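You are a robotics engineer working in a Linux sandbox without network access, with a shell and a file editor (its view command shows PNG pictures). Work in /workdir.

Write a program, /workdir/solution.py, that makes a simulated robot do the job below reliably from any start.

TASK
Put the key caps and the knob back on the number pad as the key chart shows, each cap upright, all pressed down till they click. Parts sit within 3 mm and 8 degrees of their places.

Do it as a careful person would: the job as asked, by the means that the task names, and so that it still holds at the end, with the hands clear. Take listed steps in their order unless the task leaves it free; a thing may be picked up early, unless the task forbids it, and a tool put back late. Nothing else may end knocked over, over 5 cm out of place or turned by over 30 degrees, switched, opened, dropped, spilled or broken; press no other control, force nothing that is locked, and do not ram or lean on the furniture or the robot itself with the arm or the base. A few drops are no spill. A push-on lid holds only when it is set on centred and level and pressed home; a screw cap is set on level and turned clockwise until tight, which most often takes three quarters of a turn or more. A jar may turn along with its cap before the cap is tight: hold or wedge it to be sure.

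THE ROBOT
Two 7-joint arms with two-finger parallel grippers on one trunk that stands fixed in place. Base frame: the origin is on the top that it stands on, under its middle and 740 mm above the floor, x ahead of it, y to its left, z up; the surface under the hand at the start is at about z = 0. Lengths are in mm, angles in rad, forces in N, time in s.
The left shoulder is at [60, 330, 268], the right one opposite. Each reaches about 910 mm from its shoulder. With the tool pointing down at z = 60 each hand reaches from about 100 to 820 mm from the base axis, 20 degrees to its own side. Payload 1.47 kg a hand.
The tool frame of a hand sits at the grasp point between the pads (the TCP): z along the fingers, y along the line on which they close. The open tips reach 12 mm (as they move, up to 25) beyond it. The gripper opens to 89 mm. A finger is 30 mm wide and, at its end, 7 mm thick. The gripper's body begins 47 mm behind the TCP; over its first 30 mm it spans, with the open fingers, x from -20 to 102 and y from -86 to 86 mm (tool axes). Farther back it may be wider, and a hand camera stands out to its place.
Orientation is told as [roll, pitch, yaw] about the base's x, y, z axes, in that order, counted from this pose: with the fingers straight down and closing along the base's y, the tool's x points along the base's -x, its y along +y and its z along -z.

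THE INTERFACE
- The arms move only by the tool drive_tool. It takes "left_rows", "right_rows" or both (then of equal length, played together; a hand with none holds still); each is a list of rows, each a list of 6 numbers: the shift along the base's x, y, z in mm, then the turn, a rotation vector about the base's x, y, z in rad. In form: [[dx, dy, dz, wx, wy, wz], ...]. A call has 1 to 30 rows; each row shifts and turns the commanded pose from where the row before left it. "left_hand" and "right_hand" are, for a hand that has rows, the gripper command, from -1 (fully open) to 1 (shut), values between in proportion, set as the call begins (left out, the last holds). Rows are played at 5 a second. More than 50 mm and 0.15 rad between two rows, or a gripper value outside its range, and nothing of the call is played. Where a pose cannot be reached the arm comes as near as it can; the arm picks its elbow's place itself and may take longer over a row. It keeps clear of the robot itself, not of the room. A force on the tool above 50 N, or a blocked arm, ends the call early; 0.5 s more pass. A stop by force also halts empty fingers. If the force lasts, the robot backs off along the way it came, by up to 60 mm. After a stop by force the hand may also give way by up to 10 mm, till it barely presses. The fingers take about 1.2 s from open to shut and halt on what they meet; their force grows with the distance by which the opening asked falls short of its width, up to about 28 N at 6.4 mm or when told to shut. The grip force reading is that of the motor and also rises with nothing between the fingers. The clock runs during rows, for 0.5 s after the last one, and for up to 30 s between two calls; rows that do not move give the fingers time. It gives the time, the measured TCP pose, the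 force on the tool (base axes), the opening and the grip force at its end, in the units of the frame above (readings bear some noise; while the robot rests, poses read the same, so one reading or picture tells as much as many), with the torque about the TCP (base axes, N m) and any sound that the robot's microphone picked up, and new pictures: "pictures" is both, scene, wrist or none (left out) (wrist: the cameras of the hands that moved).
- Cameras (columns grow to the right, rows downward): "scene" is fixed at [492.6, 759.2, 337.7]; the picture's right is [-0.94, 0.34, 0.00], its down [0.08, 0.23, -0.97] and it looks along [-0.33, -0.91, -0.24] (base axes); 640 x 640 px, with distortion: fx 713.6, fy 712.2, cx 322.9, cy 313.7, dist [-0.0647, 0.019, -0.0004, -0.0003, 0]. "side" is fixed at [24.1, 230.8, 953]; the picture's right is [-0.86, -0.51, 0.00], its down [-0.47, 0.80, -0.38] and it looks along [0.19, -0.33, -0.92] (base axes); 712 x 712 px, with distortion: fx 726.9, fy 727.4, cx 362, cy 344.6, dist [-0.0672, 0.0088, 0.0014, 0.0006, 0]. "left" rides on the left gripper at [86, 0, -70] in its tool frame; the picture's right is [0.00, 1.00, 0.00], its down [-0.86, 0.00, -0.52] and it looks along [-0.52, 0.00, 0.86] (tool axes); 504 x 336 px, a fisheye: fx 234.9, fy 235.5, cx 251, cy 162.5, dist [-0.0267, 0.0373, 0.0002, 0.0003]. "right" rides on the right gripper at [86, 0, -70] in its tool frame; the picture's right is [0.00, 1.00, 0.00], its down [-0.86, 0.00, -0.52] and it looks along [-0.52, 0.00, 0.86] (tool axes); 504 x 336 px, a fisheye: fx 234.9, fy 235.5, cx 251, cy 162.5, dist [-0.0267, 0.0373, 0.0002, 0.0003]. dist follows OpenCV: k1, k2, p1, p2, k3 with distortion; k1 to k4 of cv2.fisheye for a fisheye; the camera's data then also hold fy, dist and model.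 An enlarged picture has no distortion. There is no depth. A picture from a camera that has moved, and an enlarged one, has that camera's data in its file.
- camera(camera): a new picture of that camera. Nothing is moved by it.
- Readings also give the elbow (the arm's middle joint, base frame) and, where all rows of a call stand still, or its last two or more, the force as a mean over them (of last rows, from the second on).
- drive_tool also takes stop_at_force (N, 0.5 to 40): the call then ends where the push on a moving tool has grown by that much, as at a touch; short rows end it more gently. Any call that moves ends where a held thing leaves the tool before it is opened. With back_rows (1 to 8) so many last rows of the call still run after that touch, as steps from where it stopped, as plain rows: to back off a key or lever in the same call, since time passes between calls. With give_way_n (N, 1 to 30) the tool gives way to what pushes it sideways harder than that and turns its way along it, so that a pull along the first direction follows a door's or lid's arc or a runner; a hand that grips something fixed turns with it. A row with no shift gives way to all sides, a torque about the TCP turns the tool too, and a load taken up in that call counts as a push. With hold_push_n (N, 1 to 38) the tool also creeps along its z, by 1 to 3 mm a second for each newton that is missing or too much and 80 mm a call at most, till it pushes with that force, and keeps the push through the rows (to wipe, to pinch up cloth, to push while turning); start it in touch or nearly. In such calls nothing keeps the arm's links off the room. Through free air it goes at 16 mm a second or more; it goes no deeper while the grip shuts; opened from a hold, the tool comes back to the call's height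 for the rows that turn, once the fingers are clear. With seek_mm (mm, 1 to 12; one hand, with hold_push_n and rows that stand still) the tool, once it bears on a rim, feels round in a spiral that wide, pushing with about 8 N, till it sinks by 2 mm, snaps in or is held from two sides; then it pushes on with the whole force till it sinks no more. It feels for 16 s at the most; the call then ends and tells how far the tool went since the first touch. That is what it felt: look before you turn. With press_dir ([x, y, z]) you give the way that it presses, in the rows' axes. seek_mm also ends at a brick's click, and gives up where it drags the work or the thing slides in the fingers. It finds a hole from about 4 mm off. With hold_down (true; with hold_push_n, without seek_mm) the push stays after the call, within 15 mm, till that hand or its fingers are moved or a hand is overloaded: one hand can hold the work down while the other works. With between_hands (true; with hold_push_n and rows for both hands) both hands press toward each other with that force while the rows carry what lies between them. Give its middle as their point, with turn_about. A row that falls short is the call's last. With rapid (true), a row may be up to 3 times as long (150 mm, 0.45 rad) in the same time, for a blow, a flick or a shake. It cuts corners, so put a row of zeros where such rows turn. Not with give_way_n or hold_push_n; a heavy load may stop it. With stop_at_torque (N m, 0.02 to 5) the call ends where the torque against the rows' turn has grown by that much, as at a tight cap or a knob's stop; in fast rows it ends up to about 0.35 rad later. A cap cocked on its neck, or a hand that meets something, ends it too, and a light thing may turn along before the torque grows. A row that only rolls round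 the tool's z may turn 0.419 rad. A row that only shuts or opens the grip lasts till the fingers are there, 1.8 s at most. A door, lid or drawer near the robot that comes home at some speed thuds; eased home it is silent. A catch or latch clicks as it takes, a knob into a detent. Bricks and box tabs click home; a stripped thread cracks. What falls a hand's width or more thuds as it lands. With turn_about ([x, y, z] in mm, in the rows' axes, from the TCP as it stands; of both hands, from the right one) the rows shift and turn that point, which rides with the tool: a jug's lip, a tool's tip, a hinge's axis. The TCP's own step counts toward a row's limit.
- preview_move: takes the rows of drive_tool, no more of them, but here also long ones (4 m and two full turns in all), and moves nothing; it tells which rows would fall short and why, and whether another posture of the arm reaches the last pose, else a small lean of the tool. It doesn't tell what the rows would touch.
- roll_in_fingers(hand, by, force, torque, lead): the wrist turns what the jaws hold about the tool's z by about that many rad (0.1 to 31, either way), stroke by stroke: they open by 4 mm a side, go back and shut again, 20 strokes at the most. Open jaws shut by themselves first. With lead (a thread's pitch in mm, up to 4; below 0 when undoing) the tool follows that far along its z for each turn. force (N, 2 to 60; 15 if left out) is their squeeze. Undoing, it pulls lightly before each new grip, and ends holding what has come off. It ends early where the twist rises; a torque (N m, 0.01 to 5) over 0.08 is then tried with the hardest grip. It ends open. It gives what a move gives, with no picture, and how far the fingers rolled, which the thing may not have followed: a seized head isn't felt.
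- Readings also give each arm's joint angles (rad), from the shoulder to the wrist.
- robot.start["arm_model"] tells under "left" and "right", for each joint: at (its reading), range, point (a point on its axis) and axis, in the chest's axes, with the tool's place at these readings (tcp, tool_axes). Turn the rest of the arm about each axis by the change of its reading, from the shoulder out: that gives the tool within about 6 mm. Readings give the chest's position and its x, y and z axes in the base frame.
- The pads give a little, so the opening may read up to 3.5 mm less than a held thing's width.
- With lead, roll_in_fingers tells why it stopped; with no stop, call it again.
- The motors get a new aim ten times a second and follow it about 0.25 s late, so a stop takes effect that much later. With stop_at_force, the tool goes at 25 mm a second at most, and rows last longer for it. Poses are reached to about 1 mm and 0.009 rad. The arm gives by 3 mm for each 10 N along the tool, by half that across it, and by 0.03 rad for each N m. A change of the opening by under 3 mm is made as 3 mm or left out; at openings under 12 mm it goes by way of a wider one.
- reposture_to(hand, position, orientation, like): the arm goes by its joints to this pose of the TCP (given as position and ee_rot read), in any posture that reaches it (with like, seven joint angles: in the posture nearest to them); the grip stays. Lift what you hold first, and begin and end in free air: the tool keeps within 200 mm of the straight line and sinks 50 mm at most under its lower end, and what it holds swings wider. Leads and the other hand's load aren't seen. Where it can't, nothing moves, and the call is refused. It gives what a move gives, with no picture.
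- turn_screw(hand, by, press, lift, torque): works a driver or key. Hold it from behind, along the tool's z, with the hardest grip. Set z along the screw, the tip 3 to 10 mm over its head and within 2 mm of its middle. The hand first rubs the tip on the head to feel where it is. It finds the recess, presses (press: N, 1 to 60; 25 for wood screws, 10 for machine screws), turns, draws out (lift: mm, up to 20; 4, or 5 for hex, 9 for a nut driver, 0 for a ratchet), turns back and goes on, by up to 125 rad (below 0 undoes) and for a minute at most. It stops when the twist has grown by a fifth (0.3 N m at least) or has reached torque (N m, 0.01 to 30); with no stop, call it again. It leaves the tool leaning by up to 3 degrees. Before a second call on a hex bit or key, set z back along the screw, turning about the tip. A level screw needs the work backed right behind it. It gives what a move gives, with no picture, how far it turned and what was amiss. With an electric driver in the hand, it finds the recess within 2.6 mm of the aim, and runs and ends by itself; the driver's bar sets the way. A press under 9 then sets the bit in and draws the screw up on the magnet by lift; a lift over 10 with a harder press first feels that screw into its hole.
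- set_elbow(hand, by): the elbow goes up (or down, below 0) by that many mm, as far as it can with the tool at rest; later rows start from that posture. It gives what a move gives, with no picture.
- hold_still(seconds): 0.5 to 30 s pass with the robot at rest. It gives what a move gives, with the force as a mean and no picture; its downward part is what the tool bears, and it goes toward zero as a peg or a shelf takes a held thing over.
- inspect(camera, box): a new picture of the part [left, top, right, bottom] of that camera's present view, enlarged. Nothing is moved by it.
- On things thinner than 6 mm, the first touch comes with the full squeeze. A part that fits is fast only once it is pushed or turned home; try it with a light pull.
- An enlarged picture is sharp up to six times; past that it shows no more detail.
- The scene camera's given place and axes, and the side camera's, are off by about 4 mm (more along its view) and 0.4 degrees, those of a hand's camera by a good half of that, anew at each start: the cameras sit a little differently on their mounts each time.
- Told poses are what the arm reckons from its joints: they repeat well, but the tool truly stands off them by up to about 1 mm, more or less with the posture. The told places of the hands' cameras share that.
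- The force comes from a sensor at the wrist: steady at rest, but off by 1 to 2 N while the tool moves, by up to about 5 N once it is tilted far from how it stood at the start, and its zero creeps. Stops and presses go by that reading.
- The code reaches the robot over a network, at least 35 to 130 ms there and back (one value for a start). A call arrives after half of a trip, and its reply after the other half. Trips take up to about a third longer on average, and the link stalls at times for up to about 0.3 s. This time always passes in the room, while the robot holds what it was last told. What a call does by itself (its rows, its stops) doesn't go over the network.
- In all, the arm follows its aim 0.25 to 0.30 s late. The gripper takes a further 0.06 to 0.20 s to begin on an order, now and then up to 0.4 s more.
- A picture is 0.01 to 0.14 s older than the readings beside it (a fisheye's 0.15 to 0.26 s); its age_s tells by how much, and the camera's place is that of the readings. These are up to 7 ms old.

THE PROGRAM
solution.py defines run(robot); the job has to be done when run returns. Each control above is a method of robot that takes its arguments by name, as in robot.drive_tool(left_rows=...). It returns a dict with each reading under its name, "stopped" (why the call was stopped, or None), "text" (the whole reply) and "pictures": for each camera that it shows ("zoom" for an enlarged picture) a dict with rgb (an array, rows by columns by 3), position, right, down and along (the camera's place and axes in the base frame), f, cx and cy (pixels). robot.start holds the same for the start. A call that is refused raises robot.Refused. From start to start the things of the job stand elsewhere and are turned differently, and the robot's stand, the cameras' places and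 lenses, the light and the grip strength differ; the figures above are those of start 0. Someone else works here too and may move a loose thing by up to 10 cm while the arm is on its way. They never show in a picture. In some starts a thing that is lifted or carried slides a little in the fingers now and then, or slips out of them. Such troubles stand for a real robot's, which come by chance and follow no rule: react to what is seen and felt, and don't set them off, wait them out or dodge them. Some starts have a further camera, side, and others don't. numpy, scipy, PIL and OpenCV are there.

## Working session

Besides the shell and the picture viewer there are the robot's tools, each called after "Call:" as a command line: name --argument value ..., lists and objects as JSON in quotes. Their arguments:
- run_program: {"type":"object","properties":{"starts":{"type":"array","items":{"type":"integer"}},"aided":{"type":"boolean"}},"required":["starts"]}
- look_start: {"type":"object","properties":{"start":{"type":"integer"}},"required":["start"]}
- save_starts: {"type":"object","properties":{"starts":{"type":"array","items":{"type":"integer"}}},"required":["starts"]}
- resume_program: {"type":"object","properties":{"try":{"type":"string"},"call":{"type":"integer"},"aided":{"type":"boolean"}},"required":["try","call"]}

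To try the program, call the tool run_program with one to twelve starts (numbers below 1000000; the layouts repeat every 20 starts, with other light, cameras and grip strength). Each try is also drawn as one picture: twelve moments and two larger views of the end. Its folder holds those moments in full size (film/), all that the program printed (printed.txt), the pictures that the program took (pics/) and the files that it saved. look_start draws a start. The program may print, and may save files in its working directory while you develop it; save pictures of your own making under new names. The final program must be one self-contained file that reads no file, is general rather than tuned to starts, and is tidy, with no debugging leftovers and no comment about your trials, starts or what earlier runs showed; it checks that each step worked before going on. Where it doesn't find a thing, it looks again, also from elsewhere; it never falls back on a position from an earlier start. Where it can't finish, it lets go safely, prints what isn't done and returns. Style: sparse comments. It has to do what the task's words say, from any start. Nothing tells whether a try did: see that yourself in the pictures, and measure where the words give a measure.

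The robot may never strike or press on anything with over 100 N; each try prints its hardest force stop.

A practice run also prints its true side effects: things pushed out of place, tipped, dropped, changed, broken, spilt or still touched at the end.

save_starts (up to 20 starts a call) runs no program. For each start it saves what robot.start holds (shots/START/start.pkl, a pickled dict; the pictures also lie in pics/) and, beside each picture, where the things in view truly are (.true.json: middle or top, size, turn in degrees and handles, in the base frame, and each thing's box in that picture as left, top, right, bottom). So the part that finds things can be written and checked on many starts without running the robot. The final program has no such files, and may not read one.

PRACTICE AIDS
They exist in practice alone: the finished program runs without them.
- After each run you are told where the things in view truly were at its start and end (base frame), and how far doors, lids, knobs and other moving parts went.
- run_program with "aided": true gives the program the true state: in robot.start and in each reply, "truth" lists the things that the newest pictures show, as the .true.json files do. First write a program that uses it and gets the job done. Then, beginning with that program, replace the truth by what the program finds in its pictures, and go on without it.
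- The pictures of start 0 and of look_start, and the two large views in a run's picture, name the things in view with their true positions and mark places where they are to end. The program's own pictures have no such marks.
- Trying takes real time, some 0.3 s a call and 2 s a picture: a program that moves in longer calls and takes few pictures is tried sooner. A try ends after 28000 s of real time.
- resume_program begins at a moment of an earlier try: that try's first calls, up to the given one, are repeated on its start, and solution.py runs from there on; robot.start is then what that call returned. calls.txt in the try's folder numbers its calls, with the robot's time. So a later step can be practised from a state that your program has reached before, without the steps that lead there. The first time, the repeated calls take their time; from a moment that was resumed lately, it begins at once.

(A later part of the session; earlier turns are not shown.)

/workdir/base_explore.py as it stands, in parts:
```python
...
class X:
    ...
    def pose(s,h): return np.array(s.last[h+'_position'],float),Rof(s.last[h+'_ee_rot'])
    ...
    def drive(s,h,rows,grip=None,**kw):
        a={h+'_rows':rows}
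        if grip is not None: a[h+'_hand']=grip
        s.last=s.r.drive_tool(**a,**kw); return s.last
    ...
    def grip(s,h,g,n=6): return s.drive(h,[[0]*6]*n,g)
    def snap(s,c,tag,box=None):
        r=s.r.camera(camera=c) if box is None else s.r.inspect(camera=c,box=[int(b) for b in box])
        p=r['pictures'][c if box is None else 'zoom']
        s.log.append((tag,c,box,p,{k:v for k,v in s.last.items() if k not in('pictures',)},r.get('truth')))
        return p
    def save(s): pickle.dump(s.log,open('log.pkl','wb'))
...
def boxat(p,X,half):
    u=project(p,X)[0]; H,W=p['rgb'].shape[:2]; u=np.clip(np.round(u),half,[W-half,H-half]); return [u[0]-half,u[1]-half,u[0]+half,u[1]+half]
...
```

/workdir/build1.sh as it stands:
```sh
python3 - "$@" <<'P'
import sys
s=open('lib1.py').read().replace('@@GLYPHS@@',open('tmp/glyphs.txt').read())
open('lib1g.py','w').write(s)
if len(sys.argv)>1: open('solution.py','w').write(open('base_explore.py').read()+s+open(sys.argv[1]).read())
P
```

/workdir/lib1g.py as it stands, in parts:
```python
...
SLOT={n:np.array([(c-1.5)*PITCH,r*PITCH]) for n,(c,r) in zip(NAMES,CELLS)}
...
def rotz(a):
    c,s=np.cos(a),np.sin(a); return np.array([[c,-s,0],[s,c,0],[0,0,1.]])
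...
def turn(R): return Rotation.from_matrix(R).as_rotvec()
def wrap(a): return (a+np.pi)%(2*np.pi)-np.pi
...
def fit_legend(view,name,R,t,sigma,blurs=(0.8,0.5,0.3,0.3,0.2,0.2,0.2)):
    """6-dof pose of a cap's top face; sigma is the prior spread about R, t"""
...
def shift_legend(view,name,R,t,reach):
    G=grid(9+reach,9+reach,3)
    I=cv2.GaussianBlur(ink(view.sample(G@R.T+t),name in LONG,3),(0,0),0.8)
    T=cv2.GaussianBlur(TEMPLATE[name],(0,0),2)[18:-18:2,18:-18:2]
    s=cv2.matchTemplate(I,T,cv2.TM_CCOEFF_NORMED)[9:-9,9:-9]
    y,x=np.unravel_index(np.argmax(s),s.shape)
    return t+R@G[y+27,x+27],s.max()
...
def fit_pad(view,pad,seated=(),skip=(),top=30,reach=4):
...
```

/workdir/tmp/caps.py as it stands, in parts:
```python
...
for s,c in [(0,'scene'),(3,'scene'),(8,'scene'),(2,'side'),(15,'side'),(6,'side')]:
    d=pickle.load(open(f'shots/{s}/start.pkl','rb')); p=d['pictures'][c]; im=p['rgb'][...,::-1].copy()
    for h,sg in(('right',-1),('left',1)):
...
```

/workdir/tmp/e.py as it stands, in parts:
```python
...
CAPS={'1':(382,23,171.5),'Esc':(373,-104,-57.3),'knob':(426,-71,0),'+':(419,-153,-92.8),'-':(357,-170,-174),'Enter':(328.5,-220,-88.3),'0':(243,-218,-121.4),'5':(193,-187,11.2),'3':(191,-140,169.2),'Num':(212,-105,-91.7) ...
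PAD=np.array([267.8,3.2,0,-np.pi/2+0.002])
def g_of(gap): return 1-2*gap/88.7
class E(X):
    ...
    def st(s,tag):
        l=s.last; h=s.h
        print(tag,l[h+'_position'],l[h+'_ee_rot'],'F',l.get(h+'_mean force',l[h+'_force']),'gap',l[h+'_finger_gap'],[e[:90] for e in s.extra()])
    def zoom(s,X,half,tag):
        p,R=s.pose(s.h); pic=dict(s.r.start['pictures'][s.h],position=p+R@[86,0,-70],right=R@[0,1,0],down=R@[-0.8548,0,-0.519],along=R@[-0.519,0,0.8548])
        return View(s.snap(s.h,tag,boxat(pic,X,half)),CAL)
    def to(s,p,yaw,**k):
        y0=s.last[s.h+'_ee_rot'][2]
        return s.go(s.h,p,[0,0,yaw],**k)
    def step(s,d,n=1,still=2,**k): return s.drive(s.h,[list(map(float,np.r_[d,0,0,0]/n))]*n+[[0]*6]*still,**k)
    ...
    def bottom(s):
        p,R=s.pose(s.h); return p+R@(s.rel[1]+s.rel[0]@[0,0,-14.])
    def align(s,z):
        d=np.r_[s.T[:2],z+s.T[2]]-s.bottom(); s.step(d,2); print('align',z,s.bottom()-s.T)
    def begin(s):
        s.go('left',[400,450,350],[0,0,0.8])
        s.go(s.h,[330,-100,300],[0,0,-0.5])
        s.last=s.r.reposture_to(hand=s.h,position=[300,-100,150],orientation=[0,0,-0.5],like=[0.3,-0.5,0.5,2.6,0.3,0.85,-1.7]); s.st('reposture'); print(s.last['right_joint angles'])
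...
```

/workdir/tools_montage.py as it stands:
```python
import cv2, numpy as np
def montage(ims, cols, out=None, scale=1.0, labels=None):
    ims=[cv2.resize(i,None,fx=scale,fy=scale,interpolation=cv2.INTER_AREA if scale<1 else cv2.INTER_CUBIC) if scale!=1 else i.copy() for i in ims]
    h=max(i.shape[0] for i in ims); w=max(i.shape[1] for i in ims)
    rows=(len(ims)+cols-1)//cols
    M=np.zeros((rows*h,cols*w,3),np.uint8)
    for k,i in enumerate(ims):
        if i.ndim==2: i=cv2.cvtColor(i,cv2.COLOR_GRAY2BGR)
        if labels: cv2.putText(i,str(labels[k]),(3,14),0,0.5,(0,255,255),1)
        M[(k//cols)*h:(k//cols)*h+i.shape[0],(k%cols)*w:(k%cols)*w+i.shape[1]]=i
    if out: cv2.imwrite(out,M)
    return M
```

View /workdir/tmp/a.png

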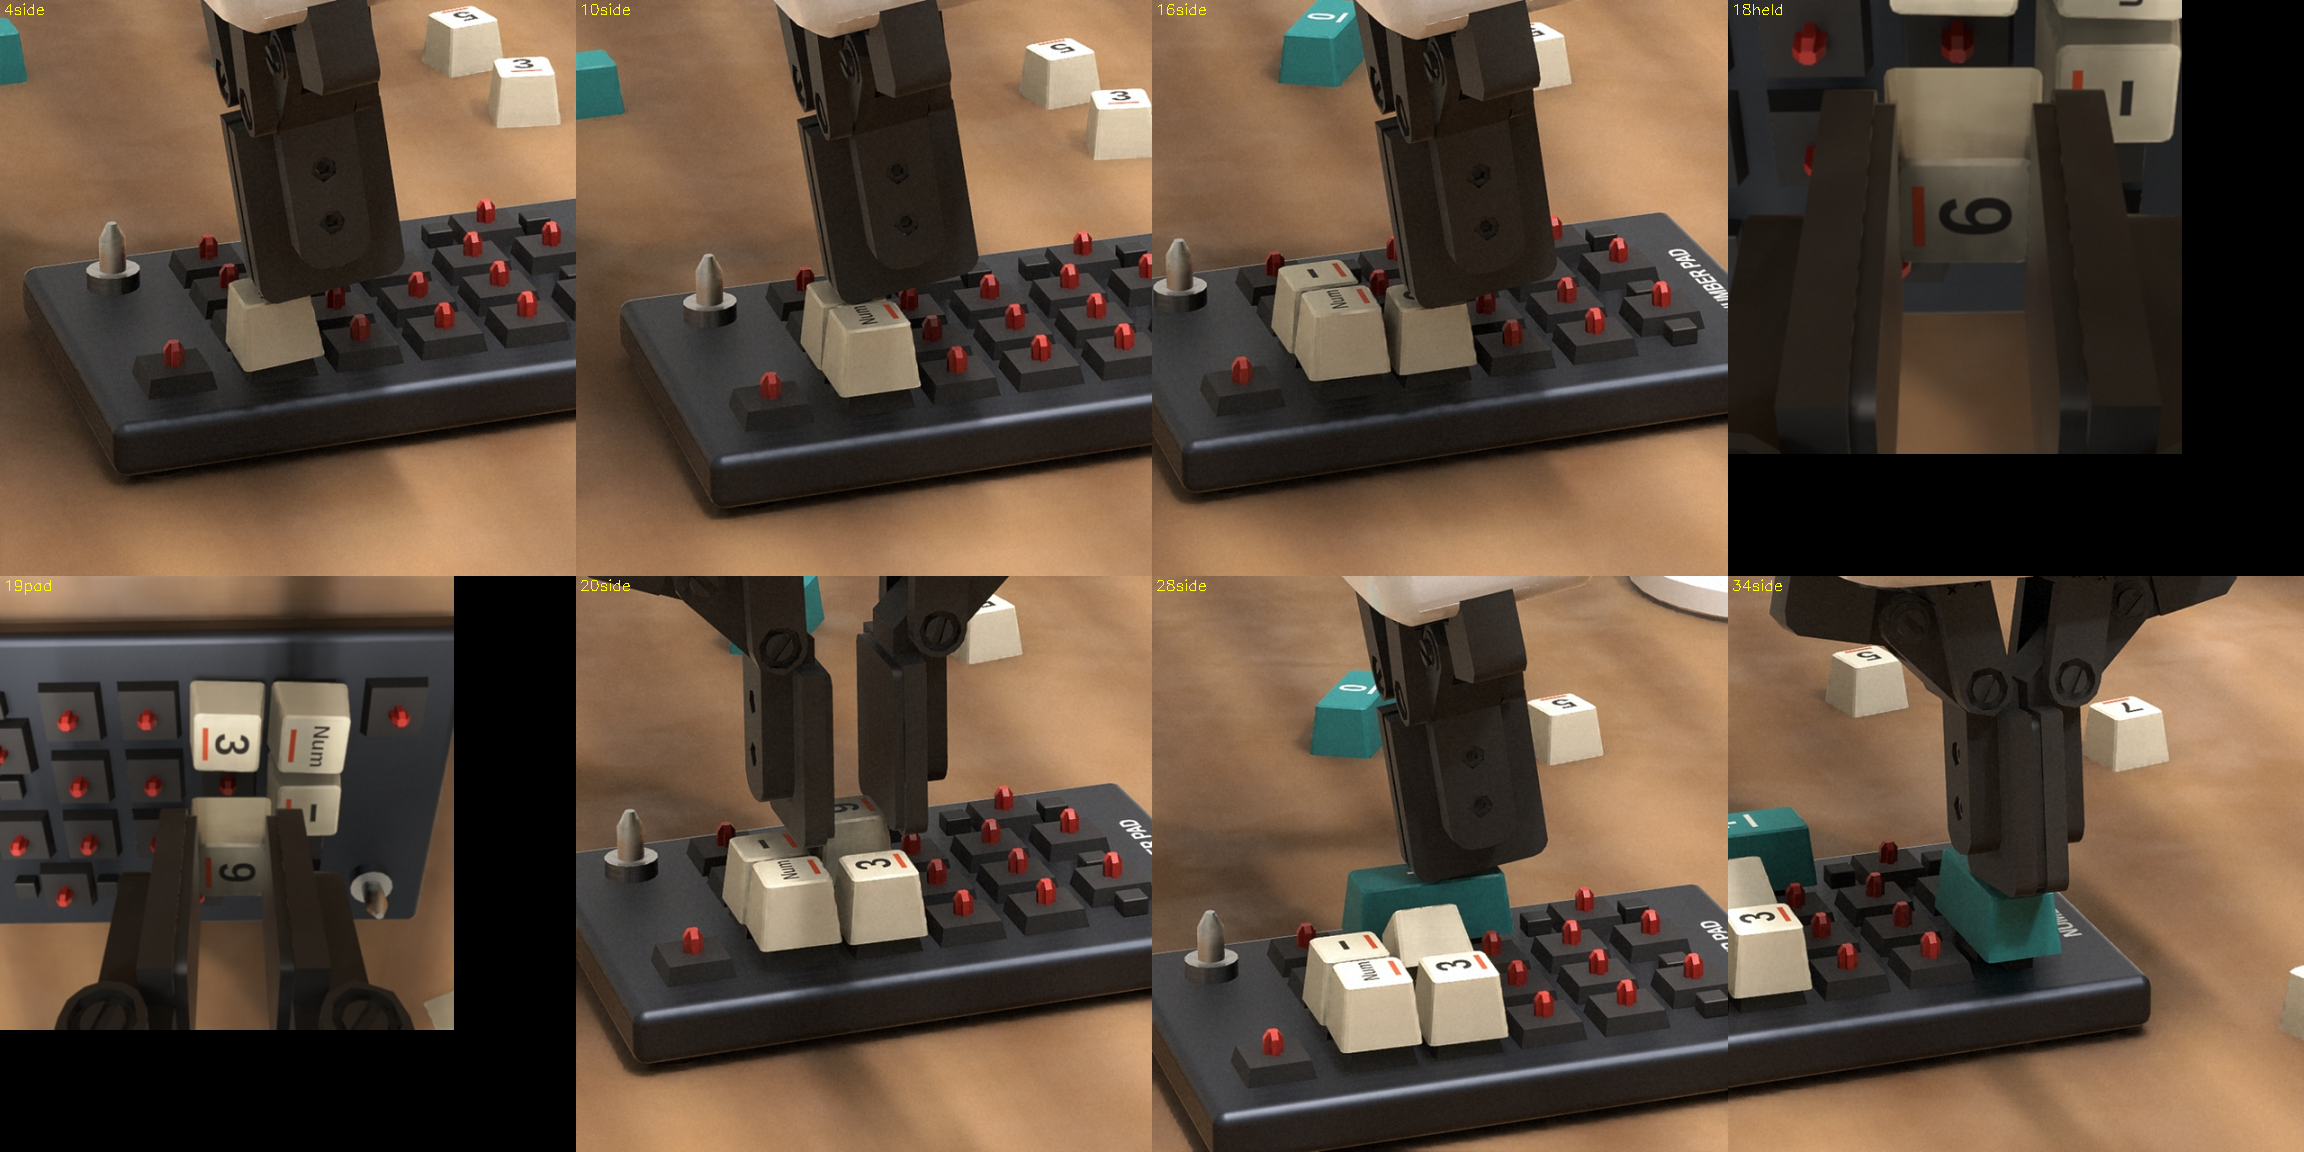

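```bash
cd /workdir && python3 - <<'E'
import pickle,cv2,json,glob,os
from tools_montage import *
ims=[]
for s in range(20):
    d=pickle.load(open(f'shots/{s}/start.pkl','rb'))
    ims.append(d['pictures']['left' if s%2 else 'right']['rgb'][...,::-1].copy())
montage(ims,4,'tmp/a.png',labels=list(range(20)))
import numpy as np
im=np.full((900,1100,3),255,np.uint8)
P=lambda x,y:(int(550-y*1.2),int(780-x*1.2))
for s in range(20):
    T={}
    for f in glob.glob(f'shots/{s}/pics/*.true.json'):
        for t in json.load(open(f))['things']: T[tuple(t['centre'])]=t
    for c,t in T.items():
        col={'number pad':(0,0,255),'volume knob':(0,200,200)}.get(t['name'],(0,0,0))
        cv2.circle(im,P(*c[:2]),4,col,-1); cv2.putText(im,str(s),P(c[0],c[1]-4),0,0.35,col)
for y in (330,-330):
    cv2.circle(im,P(60,y),int(65*1.2),(255,0,0))
    for r in (200,300,680): cv2.circle(im,P(60,y),int(r*1.2),(255,200,200))
cv2.circle(im,P(0,0),int(48*1.2),(255,0,0)); cv2.rectangle(im,P(65,25),P(-85,-25),(255,0,0))
cv2.imwrite('tmp/b.png',im)
E
```

```text
(no output)
```

View /workdir/tmp/a.png

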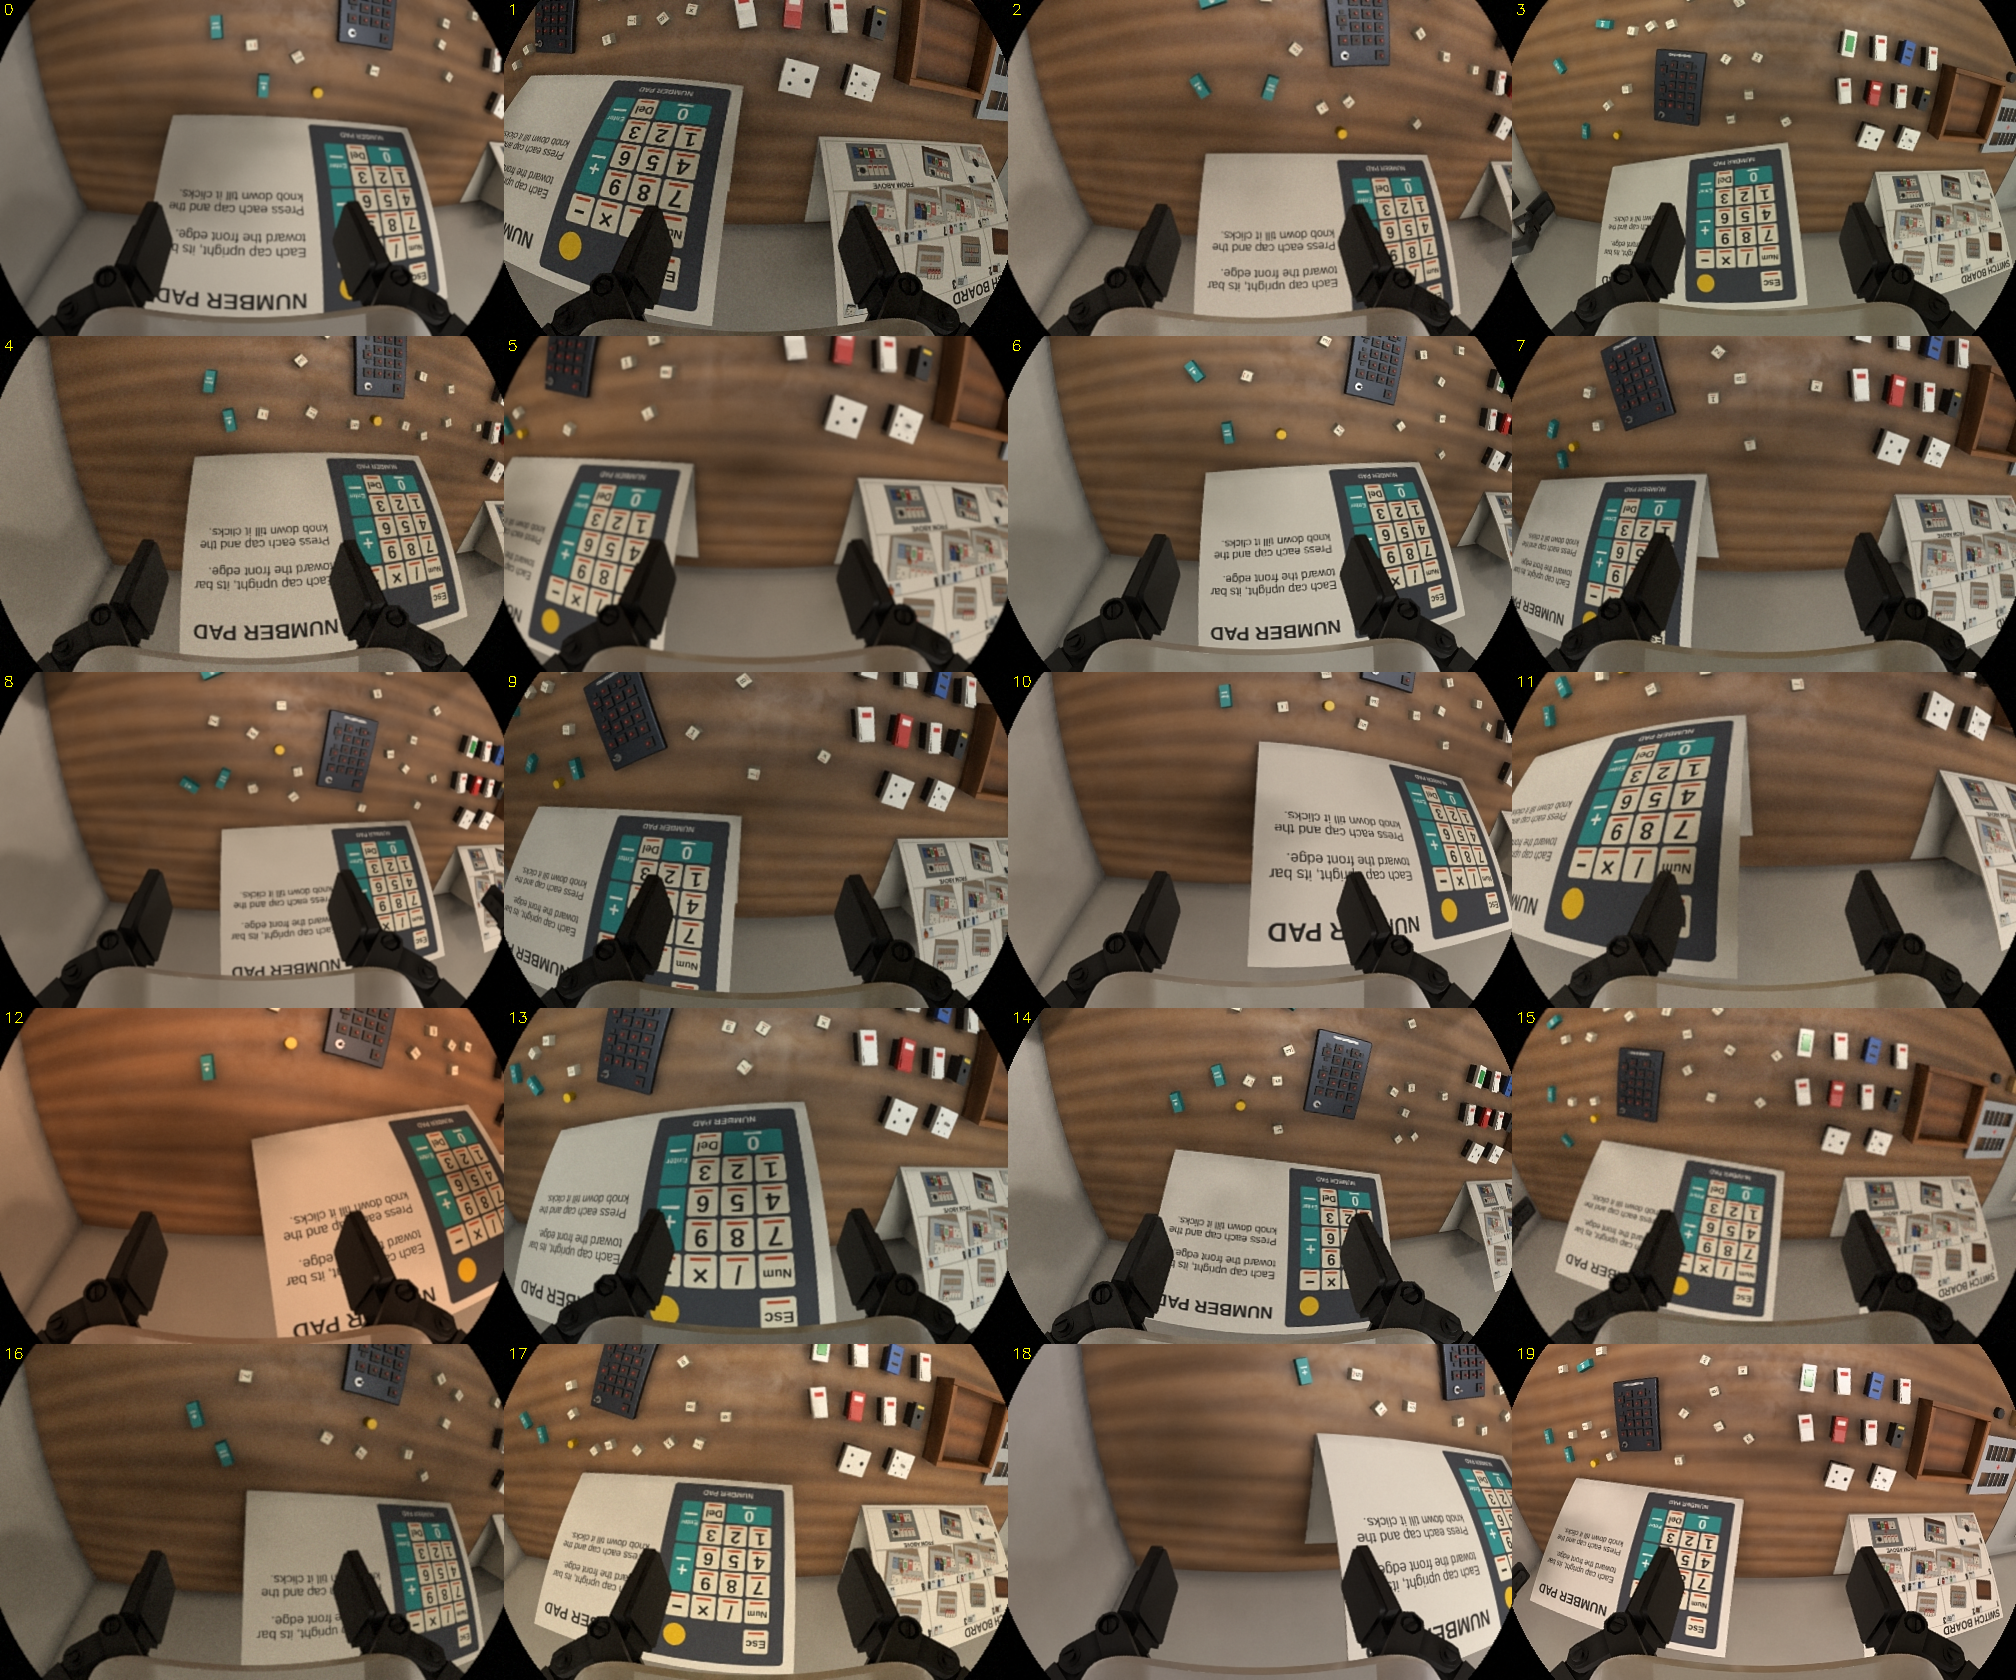

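View /workdir/tmp/b.png

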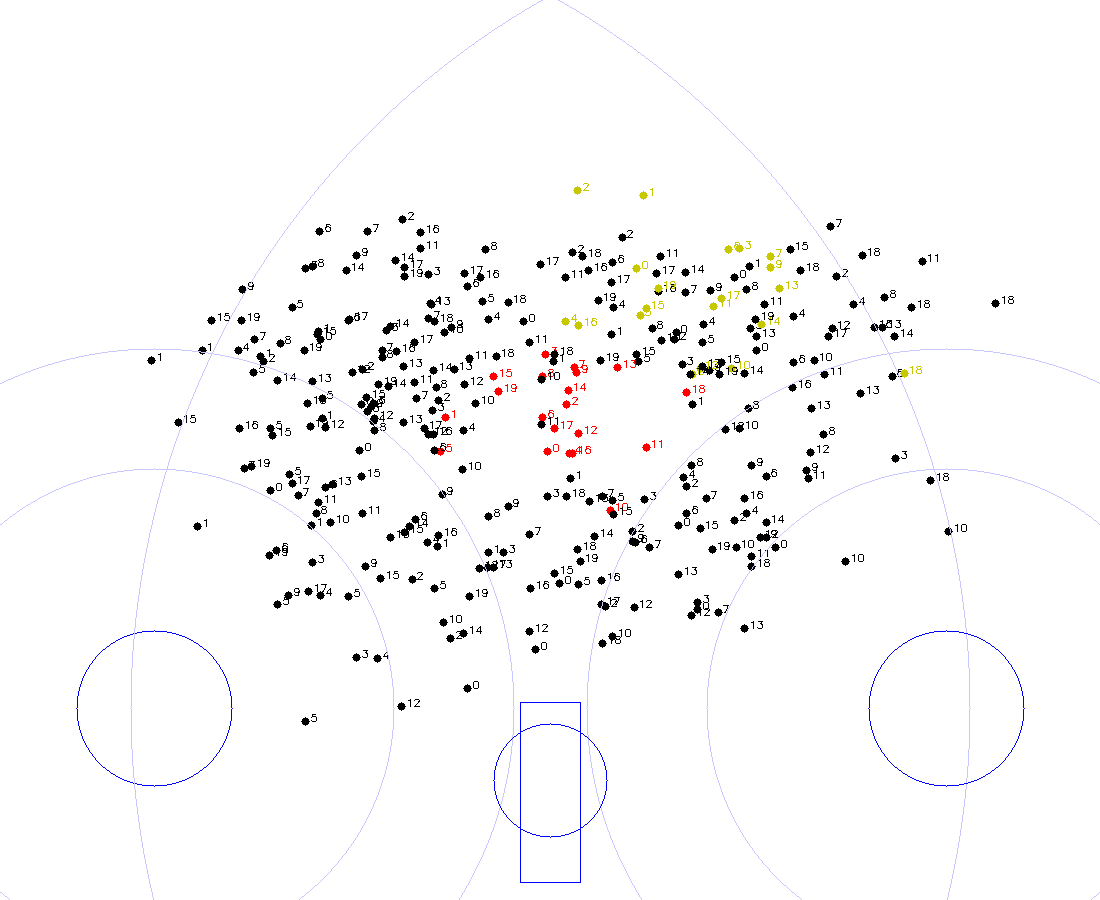

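```bash
cd /workdir && cat > exp3.py <<'E'
def touch(x,d,n,f=2.0):
    x.drive(x.h,[[0,0,-d/n,0,0,0]]*n,stop_at_force=f); x.st('touch'); print(x.last['stopped'])
    x.step([0,0,0]); x.st('rest')
def pick(x,n,k,depth):
    c=CAPS[n]; yaw=wrap(np.radians(c[2])+np.pi/2+k*np.pi/2)
    p=x.pose(x.h)[0]; x.to([p[0],p[1],max(p[2],85)],x.last[x.h+'_ee_rot'][2],pad=0)
    x.to([c[0],c[1],70],yaw,grip=g_of(26))
    v=x.zoom(np.r_[c[:2],14],42,'look'); Rc=rotz(np.radians(c[2])); t,sc=shift_legend(v,n,Rc,np.r_[c[:2],14.],5)
    R2,t2,sc=fit_legend(v,n,Rc,t,[3,3,3,.003,.003,.2]); print('look',t2,sc)
    x.to([t2[0],t2[1],28],yaw); touch(x,6,8)
    zt=x.pose(x.h)[0][2]+0.05*x.last['right_force'][2]
    p=x.pose(x.h)[0]; x.step([0,0,14-depth+zt-p[2]],1); x.grip(x.h,1,4); x.st('grasp '+n)
    p,R=x.pose(x.h); x.rel=(R.T@Rc,np.array([0,0,25.-14+p[2]-zt])); print('touch z',zt,'rel',x.rel[1]); x.k=k; x.n=n
    x.zoom(p+R@x.rel[1],42,'gripped')
    x.step([0,0,45],3)
def held(x):
    p,R=x.pose(x.h); Rc=R@x.rel[0]; t=p+R@x.rel[1]; z=x.rel[1][2]
    v=x.zoom(t,42,'held'); t,sc=shift_legend(v,x.n,Rc,t,4)
    R2,t2,sc=fit_legend(v,x.n,rotz(np.arctan2(Rc[1,0],Rc[0,0])),t,[3,3,3,.004,.004,.2]); print('held free z',R.T@(t2-p),sc)
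    R2,t2,sc=fit_legend(v,x.n,rotz(np.arctan2(Rc[1,0],Rc[0,0])),t,[3,3,.01,.004,.004,.2]); print('held fixed z',R.T@(t2-p),sc)
    x.rel=(R.T@R2,R.T@(t2-p))
def meas(x,n,z):
    v=x.zoom(x.T+[0,0,z],42,'seated'); t,sc=shift_legend(v,n,rotz(PAD[3]),x.T+[0,0,z],4)
    R,t,sc=fit_legend(v,n,rotz(PAD[3]),t,[3,3,3,.004,.004,.2]); print('legend',t-x.T0,np.degrees(turn(rotz(-x.pad[3])@R)),sc)
def run(robot):
    x=E(robot); x.begin(); s=robot.start['pictures']['scene']; used=[]
    for n,slot,k,depth,off in [('Num','Num',0,2.2,(0,0)),('-','4',0,1.8,(0,0)),('3','7',0,2.2,(0,0)),('9','9',-1,2.2,(0,0)),('7','8',-1,2.2,(1.3,0)),('Esc','5',-1,2.2,(0,1.6))]:
        print('=====',n)
        pick(x,n,k,depth)
        yaw=wrap(PAD[3]+np.pi/2+k*np.pi/2); T=PAD[:3]+rotz(PAD[3])@np.r_[SLOT[slot],0]
        x.to([T[0],T[1],53+x.rel[1][2]],yaw,pad=2); held(x)
        v=x.zoom(T+[0,0,25],80,'pad'); pad,r=fit_pad(v,PAD,(),used); print('pad',pad,len(r))
        x.pad=pad; x.T=pad[:3]+rotz(pad[3])@np.r_[SLOT[slot]+off,0]; x.T0=pad[:3]+rotz(pad[3])@np.r_[SLOT[slot],0]
        x.align(30); x.align(24.5); print(x.bottom()-x.T0)
        x.drive(x.h,[[0,0,-0.6,0,0,0]]*10,stop_at_force=3); x.st('%s'%(x.bottom()-x.T0))
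        x.step([0,0,0]); x.st('%s'%(x.bottom()-x.T0))
        if (x.bottom()-x.T0)[2]>21.4:
            x.snap('scene','side',boxat(s,x.T+[0,0,25],54))
            x.step([0,0,5]); x.T=x.T0; x.align(23.5);  x.drive(x.h,[[0,0,-0.6,0,0,0]]*10,stop_at_force=3); x.st('again %s'%(x.bottom()-x.T0))
        x.grip(x.h,g_of(20),3); x.st('open'); x.step([0,0,9],1)
        meas(x,n,33.3)
        p=x.pose(x.h)[0]; x.step(np.r_[x.T0[:2],61]-p,1,grip=1,still=4); x.st('over')
        for i in range(16):
            x.step([0,0,-2. if i<1 else -1.]); x.st('p')
            if 'snap' in x.last['text'] or x.last[x.h+'_force'][2]>28: break
        x.snap('scene','side',boxat(s,x.T+[0,0,25],54))
        p=x.pose(x.h)[0]; x.step([0,0,14],1); x.grip(x.h,g_of(26),3)
        meas(x,n,32.2); used.append(slot)
        x.save()
E
cat exp_common.py exp3.py > tmp/e.py; sh build1.sh tmp/e.py
```

```text
(no output)
```

Call:
run_program --starts '[0]'

```text
start 0: the program ran to its end; ended at 262 s after 218 calls; force stops 0; side effects: none; picture: runs/010_start0/film.png
truly, at the start (base frame, mm): number pad middle [274.0, 2.0, 15.0], turned -90.0 degrees; volume knob middle [426.0, -72.0, 9.0], turned 124.0 degrees; key cap middle [373.0, -105.0, 7.0], turned -57.0 degrees; key cap middle [212.0, -107.0, 7.0], turned -91.0 degrees; key cap middle [313.0, 157.0, 7.0], turned 164.0 degrees; key cap middle [367.0, 191.0, 7.0], turned -114.0 degrees; key cap middle [358.0, -172.0, 7.0], turned -174.0 degrees; key cap middle [142.0, -123.0, 7.0], turned 11.0 degrees; key cap middle [275.0, 159.0, 7.0], turned 172.0 degrees; key cap middle [164.0, -8.0, 7.0], turned -62.0 degrees; long key cap middle [419.0, -154.0, 7.0], turned -93.0 degrees; key cap middle [76.0, 69.0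, 7.0], turned 100.0 degrees; key cap middle [194.0, -188.0, 7.0], turned 11.0 degrees; key cap middle [241.0, 233.0, 7.0], turned -177.0 degrees; key cap middle [382.0, 22.0, 7.0], turned 172.0 degrees; key cap middle [109.0, 12.0, 7.0], turned -156.0 degrees
truly, at the end (base frame, mm): number pad middle [275.0, 2.0, 15.0], turned -90.0 degrees; volume knob middle [426.0, -72.0, 9.0], turned 124.0 degrees; key cap middle [374.0, -105.0, 7.0], turned -57.0 degrees; key cap middle [306.0, 31.0, 25.0], turned -90.0 degrees; key cap middle [313.0, 157.0, 7.0], turned 164.0 degrees; key cap middle [367.0, 191.0, 7.0], turned -114.0 degrees; key cap middle [360.0, -171.0, 7.0], turned -172.0 degrees; key cap middle [287.0, 12.0, 25.0], turned -89.0 degrees; key cap middle [275.0, 159.0, 7.0], turned 172.0 degrees; key cap middle [287.0, -8.0, 25.0], turned -90.0 degrees; long key cap middle [419.0, -154.0, 7.0], turned -93.0 degrees; key cap middle [76.0, 69.0, 7.0], turned 100.0 degrees; key cap middle [194.0, -188.0, 7.0], turned 11.0 degrees; key cap middle [241.0, 233.0, 7.0], turned -177.0 degrees; key cap middle [382.0, 22.0, 7.0], turned 172.0 degrees; key cap middle [109.0, 12.0, 7.0], turned -156.0 degrees
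[ 372.85 -104.25   13.39] 0.9925393
touch [372.7, -104.1, 24.5] [-0.003, 0.002, -1.002] F [-0.5, -0.4, 1.1] gap 25.9 ['stopped in row 7 (right hand): the force on the tool changed by as much as was asked; the ']
stopped in row 7 (right hand): the force on the tool changed by as much as was asked; the commanded pose now lies on the row's line, as far along as the tool got
rest [372.7, -104.1, 24.5] [-0.003, 0.002, -1.002] F [-0.23, -0.32, 0.65] gap 25.9 []
grasp Esc [372.8, -104.2, 37.5] [-0.003, 0.002, -1.002] F [-0.34, -0.44, 2.17] gap 0.0 []
touch z 24.54 rel [ 0.    0.   23.96]
held free z [ 3.88 -0.2  22.56] 0.37797895
held fixed z [ 2.68 -0.2  23.97] 0.3845864
pad [267.79   2.94  -0.3   -1.57] 10
align 30 [ 0.38 -0.27 29.43]
align 24.5 [-0.52  0.23 24.23]
[ 1.08  0.23 24.23]
[ 0.78  0.03 18.53] [268.8, 10.0, 56.2] [0.0, -0.004, -1.567] F [0.2, -0.3, 0.5] gap 0.0 []
[ 0.78  0.13 18.73] [268.8, 10.1, 56.4] [0.0, -0.004, -1.567] F [0.0, -0.28, 0.42] gap 0.0 []
open [268.7, 10.2, 56.9] [0.0, -0.002, -1.567] F [-0.74, -0.2, 1.3] gap 19.6 []
legend [ 5.42 -2.4  34.96] [-0.   -0.   11.56] 0.43286836
over [267.7, 12.8, 60.9] [0.0, -0.004, -1.567] F [-0.02, -0.46, 0.26] gap 0.0 []
p [267.6, 12.6, 58.8] [0.0, -0.004, -1.567] F [0.19, -0.39, 0.31] gap 0.0 []
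p [267.6, 12.7, 57.6] [0.0, -0.004, -1.567] F [0.06, -0.37, 0.41] gap 0.0 []
p [267.6, 12.7, 56.7] [0.0, -0.004, -1.567] F [-0.01, -0.51, 0.6] gap 0.0 []
p [267.7, 12.7, 55.5] [0.0, -0.004, -1.567] F [0.03, -0.47, 0.57] gap 0.0 []
p [267.4, 12.8, 54.7] [0.0, -0.004, -1.567] F [-0.03, -0.48, 0.55] gap 0.0 []
p [267.5, 12.7, 53.7] [0.0, -0.004, -1.567] F [0.07, -0.46, 0.36] gap 0.0 []
p [267.6, 12.7, 52.7] [0.0, -0.004, -1.567] F [0.07, -0.31, 0.46] gap 0.0 []
p [267.4, 12.7, 51.4] [0.0, -0.004, -1.567] F [-0.03, -0.24, 0.44] gap 0.0 []
p [267.4, 12.5, 50.4] [0.0, -0.004, -1.567] F [-0.14, -0.08, 0.5] gap 0.0 []
p [267.6, 12.6, 49.6] [0.0, -0.004, -1.567] F [-0.07, -0.08, 0.49] gap 0.0 []
p [267.6, 12.6, 49.7] [0.0, -0.004, -1.567] F [-0.06, -0.19, 0.5] gap 0.0 []
p [267.6, 12.8, 48.2] [0.0, -0.004, -1.567] F [-0.2, -0.31, 0.56] gap 0.0 []
p [267.7, 12.9, 48.1] [0.001, -0.002, -1.567] F [-0.7, -0.85, 3.01] gap 0.0 []
p [267.7, 13.0, 48.1] [0.003, -0.003, -1.569] F [-1.69, -1.98, 6.08] gap 0.0 []
p [267.6, 13.1, 48.1] [0.003, -0.003, -1.569] F [-2.46, -2.94, 8.59] gap 0.0 []
p [267.6, 13.3, 48.0] [0.005, -0.003, -1.569] F [-3.18, -3.95, 11.1] gap 0.0 []
legend [ 5.22 -1.6  34.94] [ 0.01 -0.01  9.59] 0.39727947
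```

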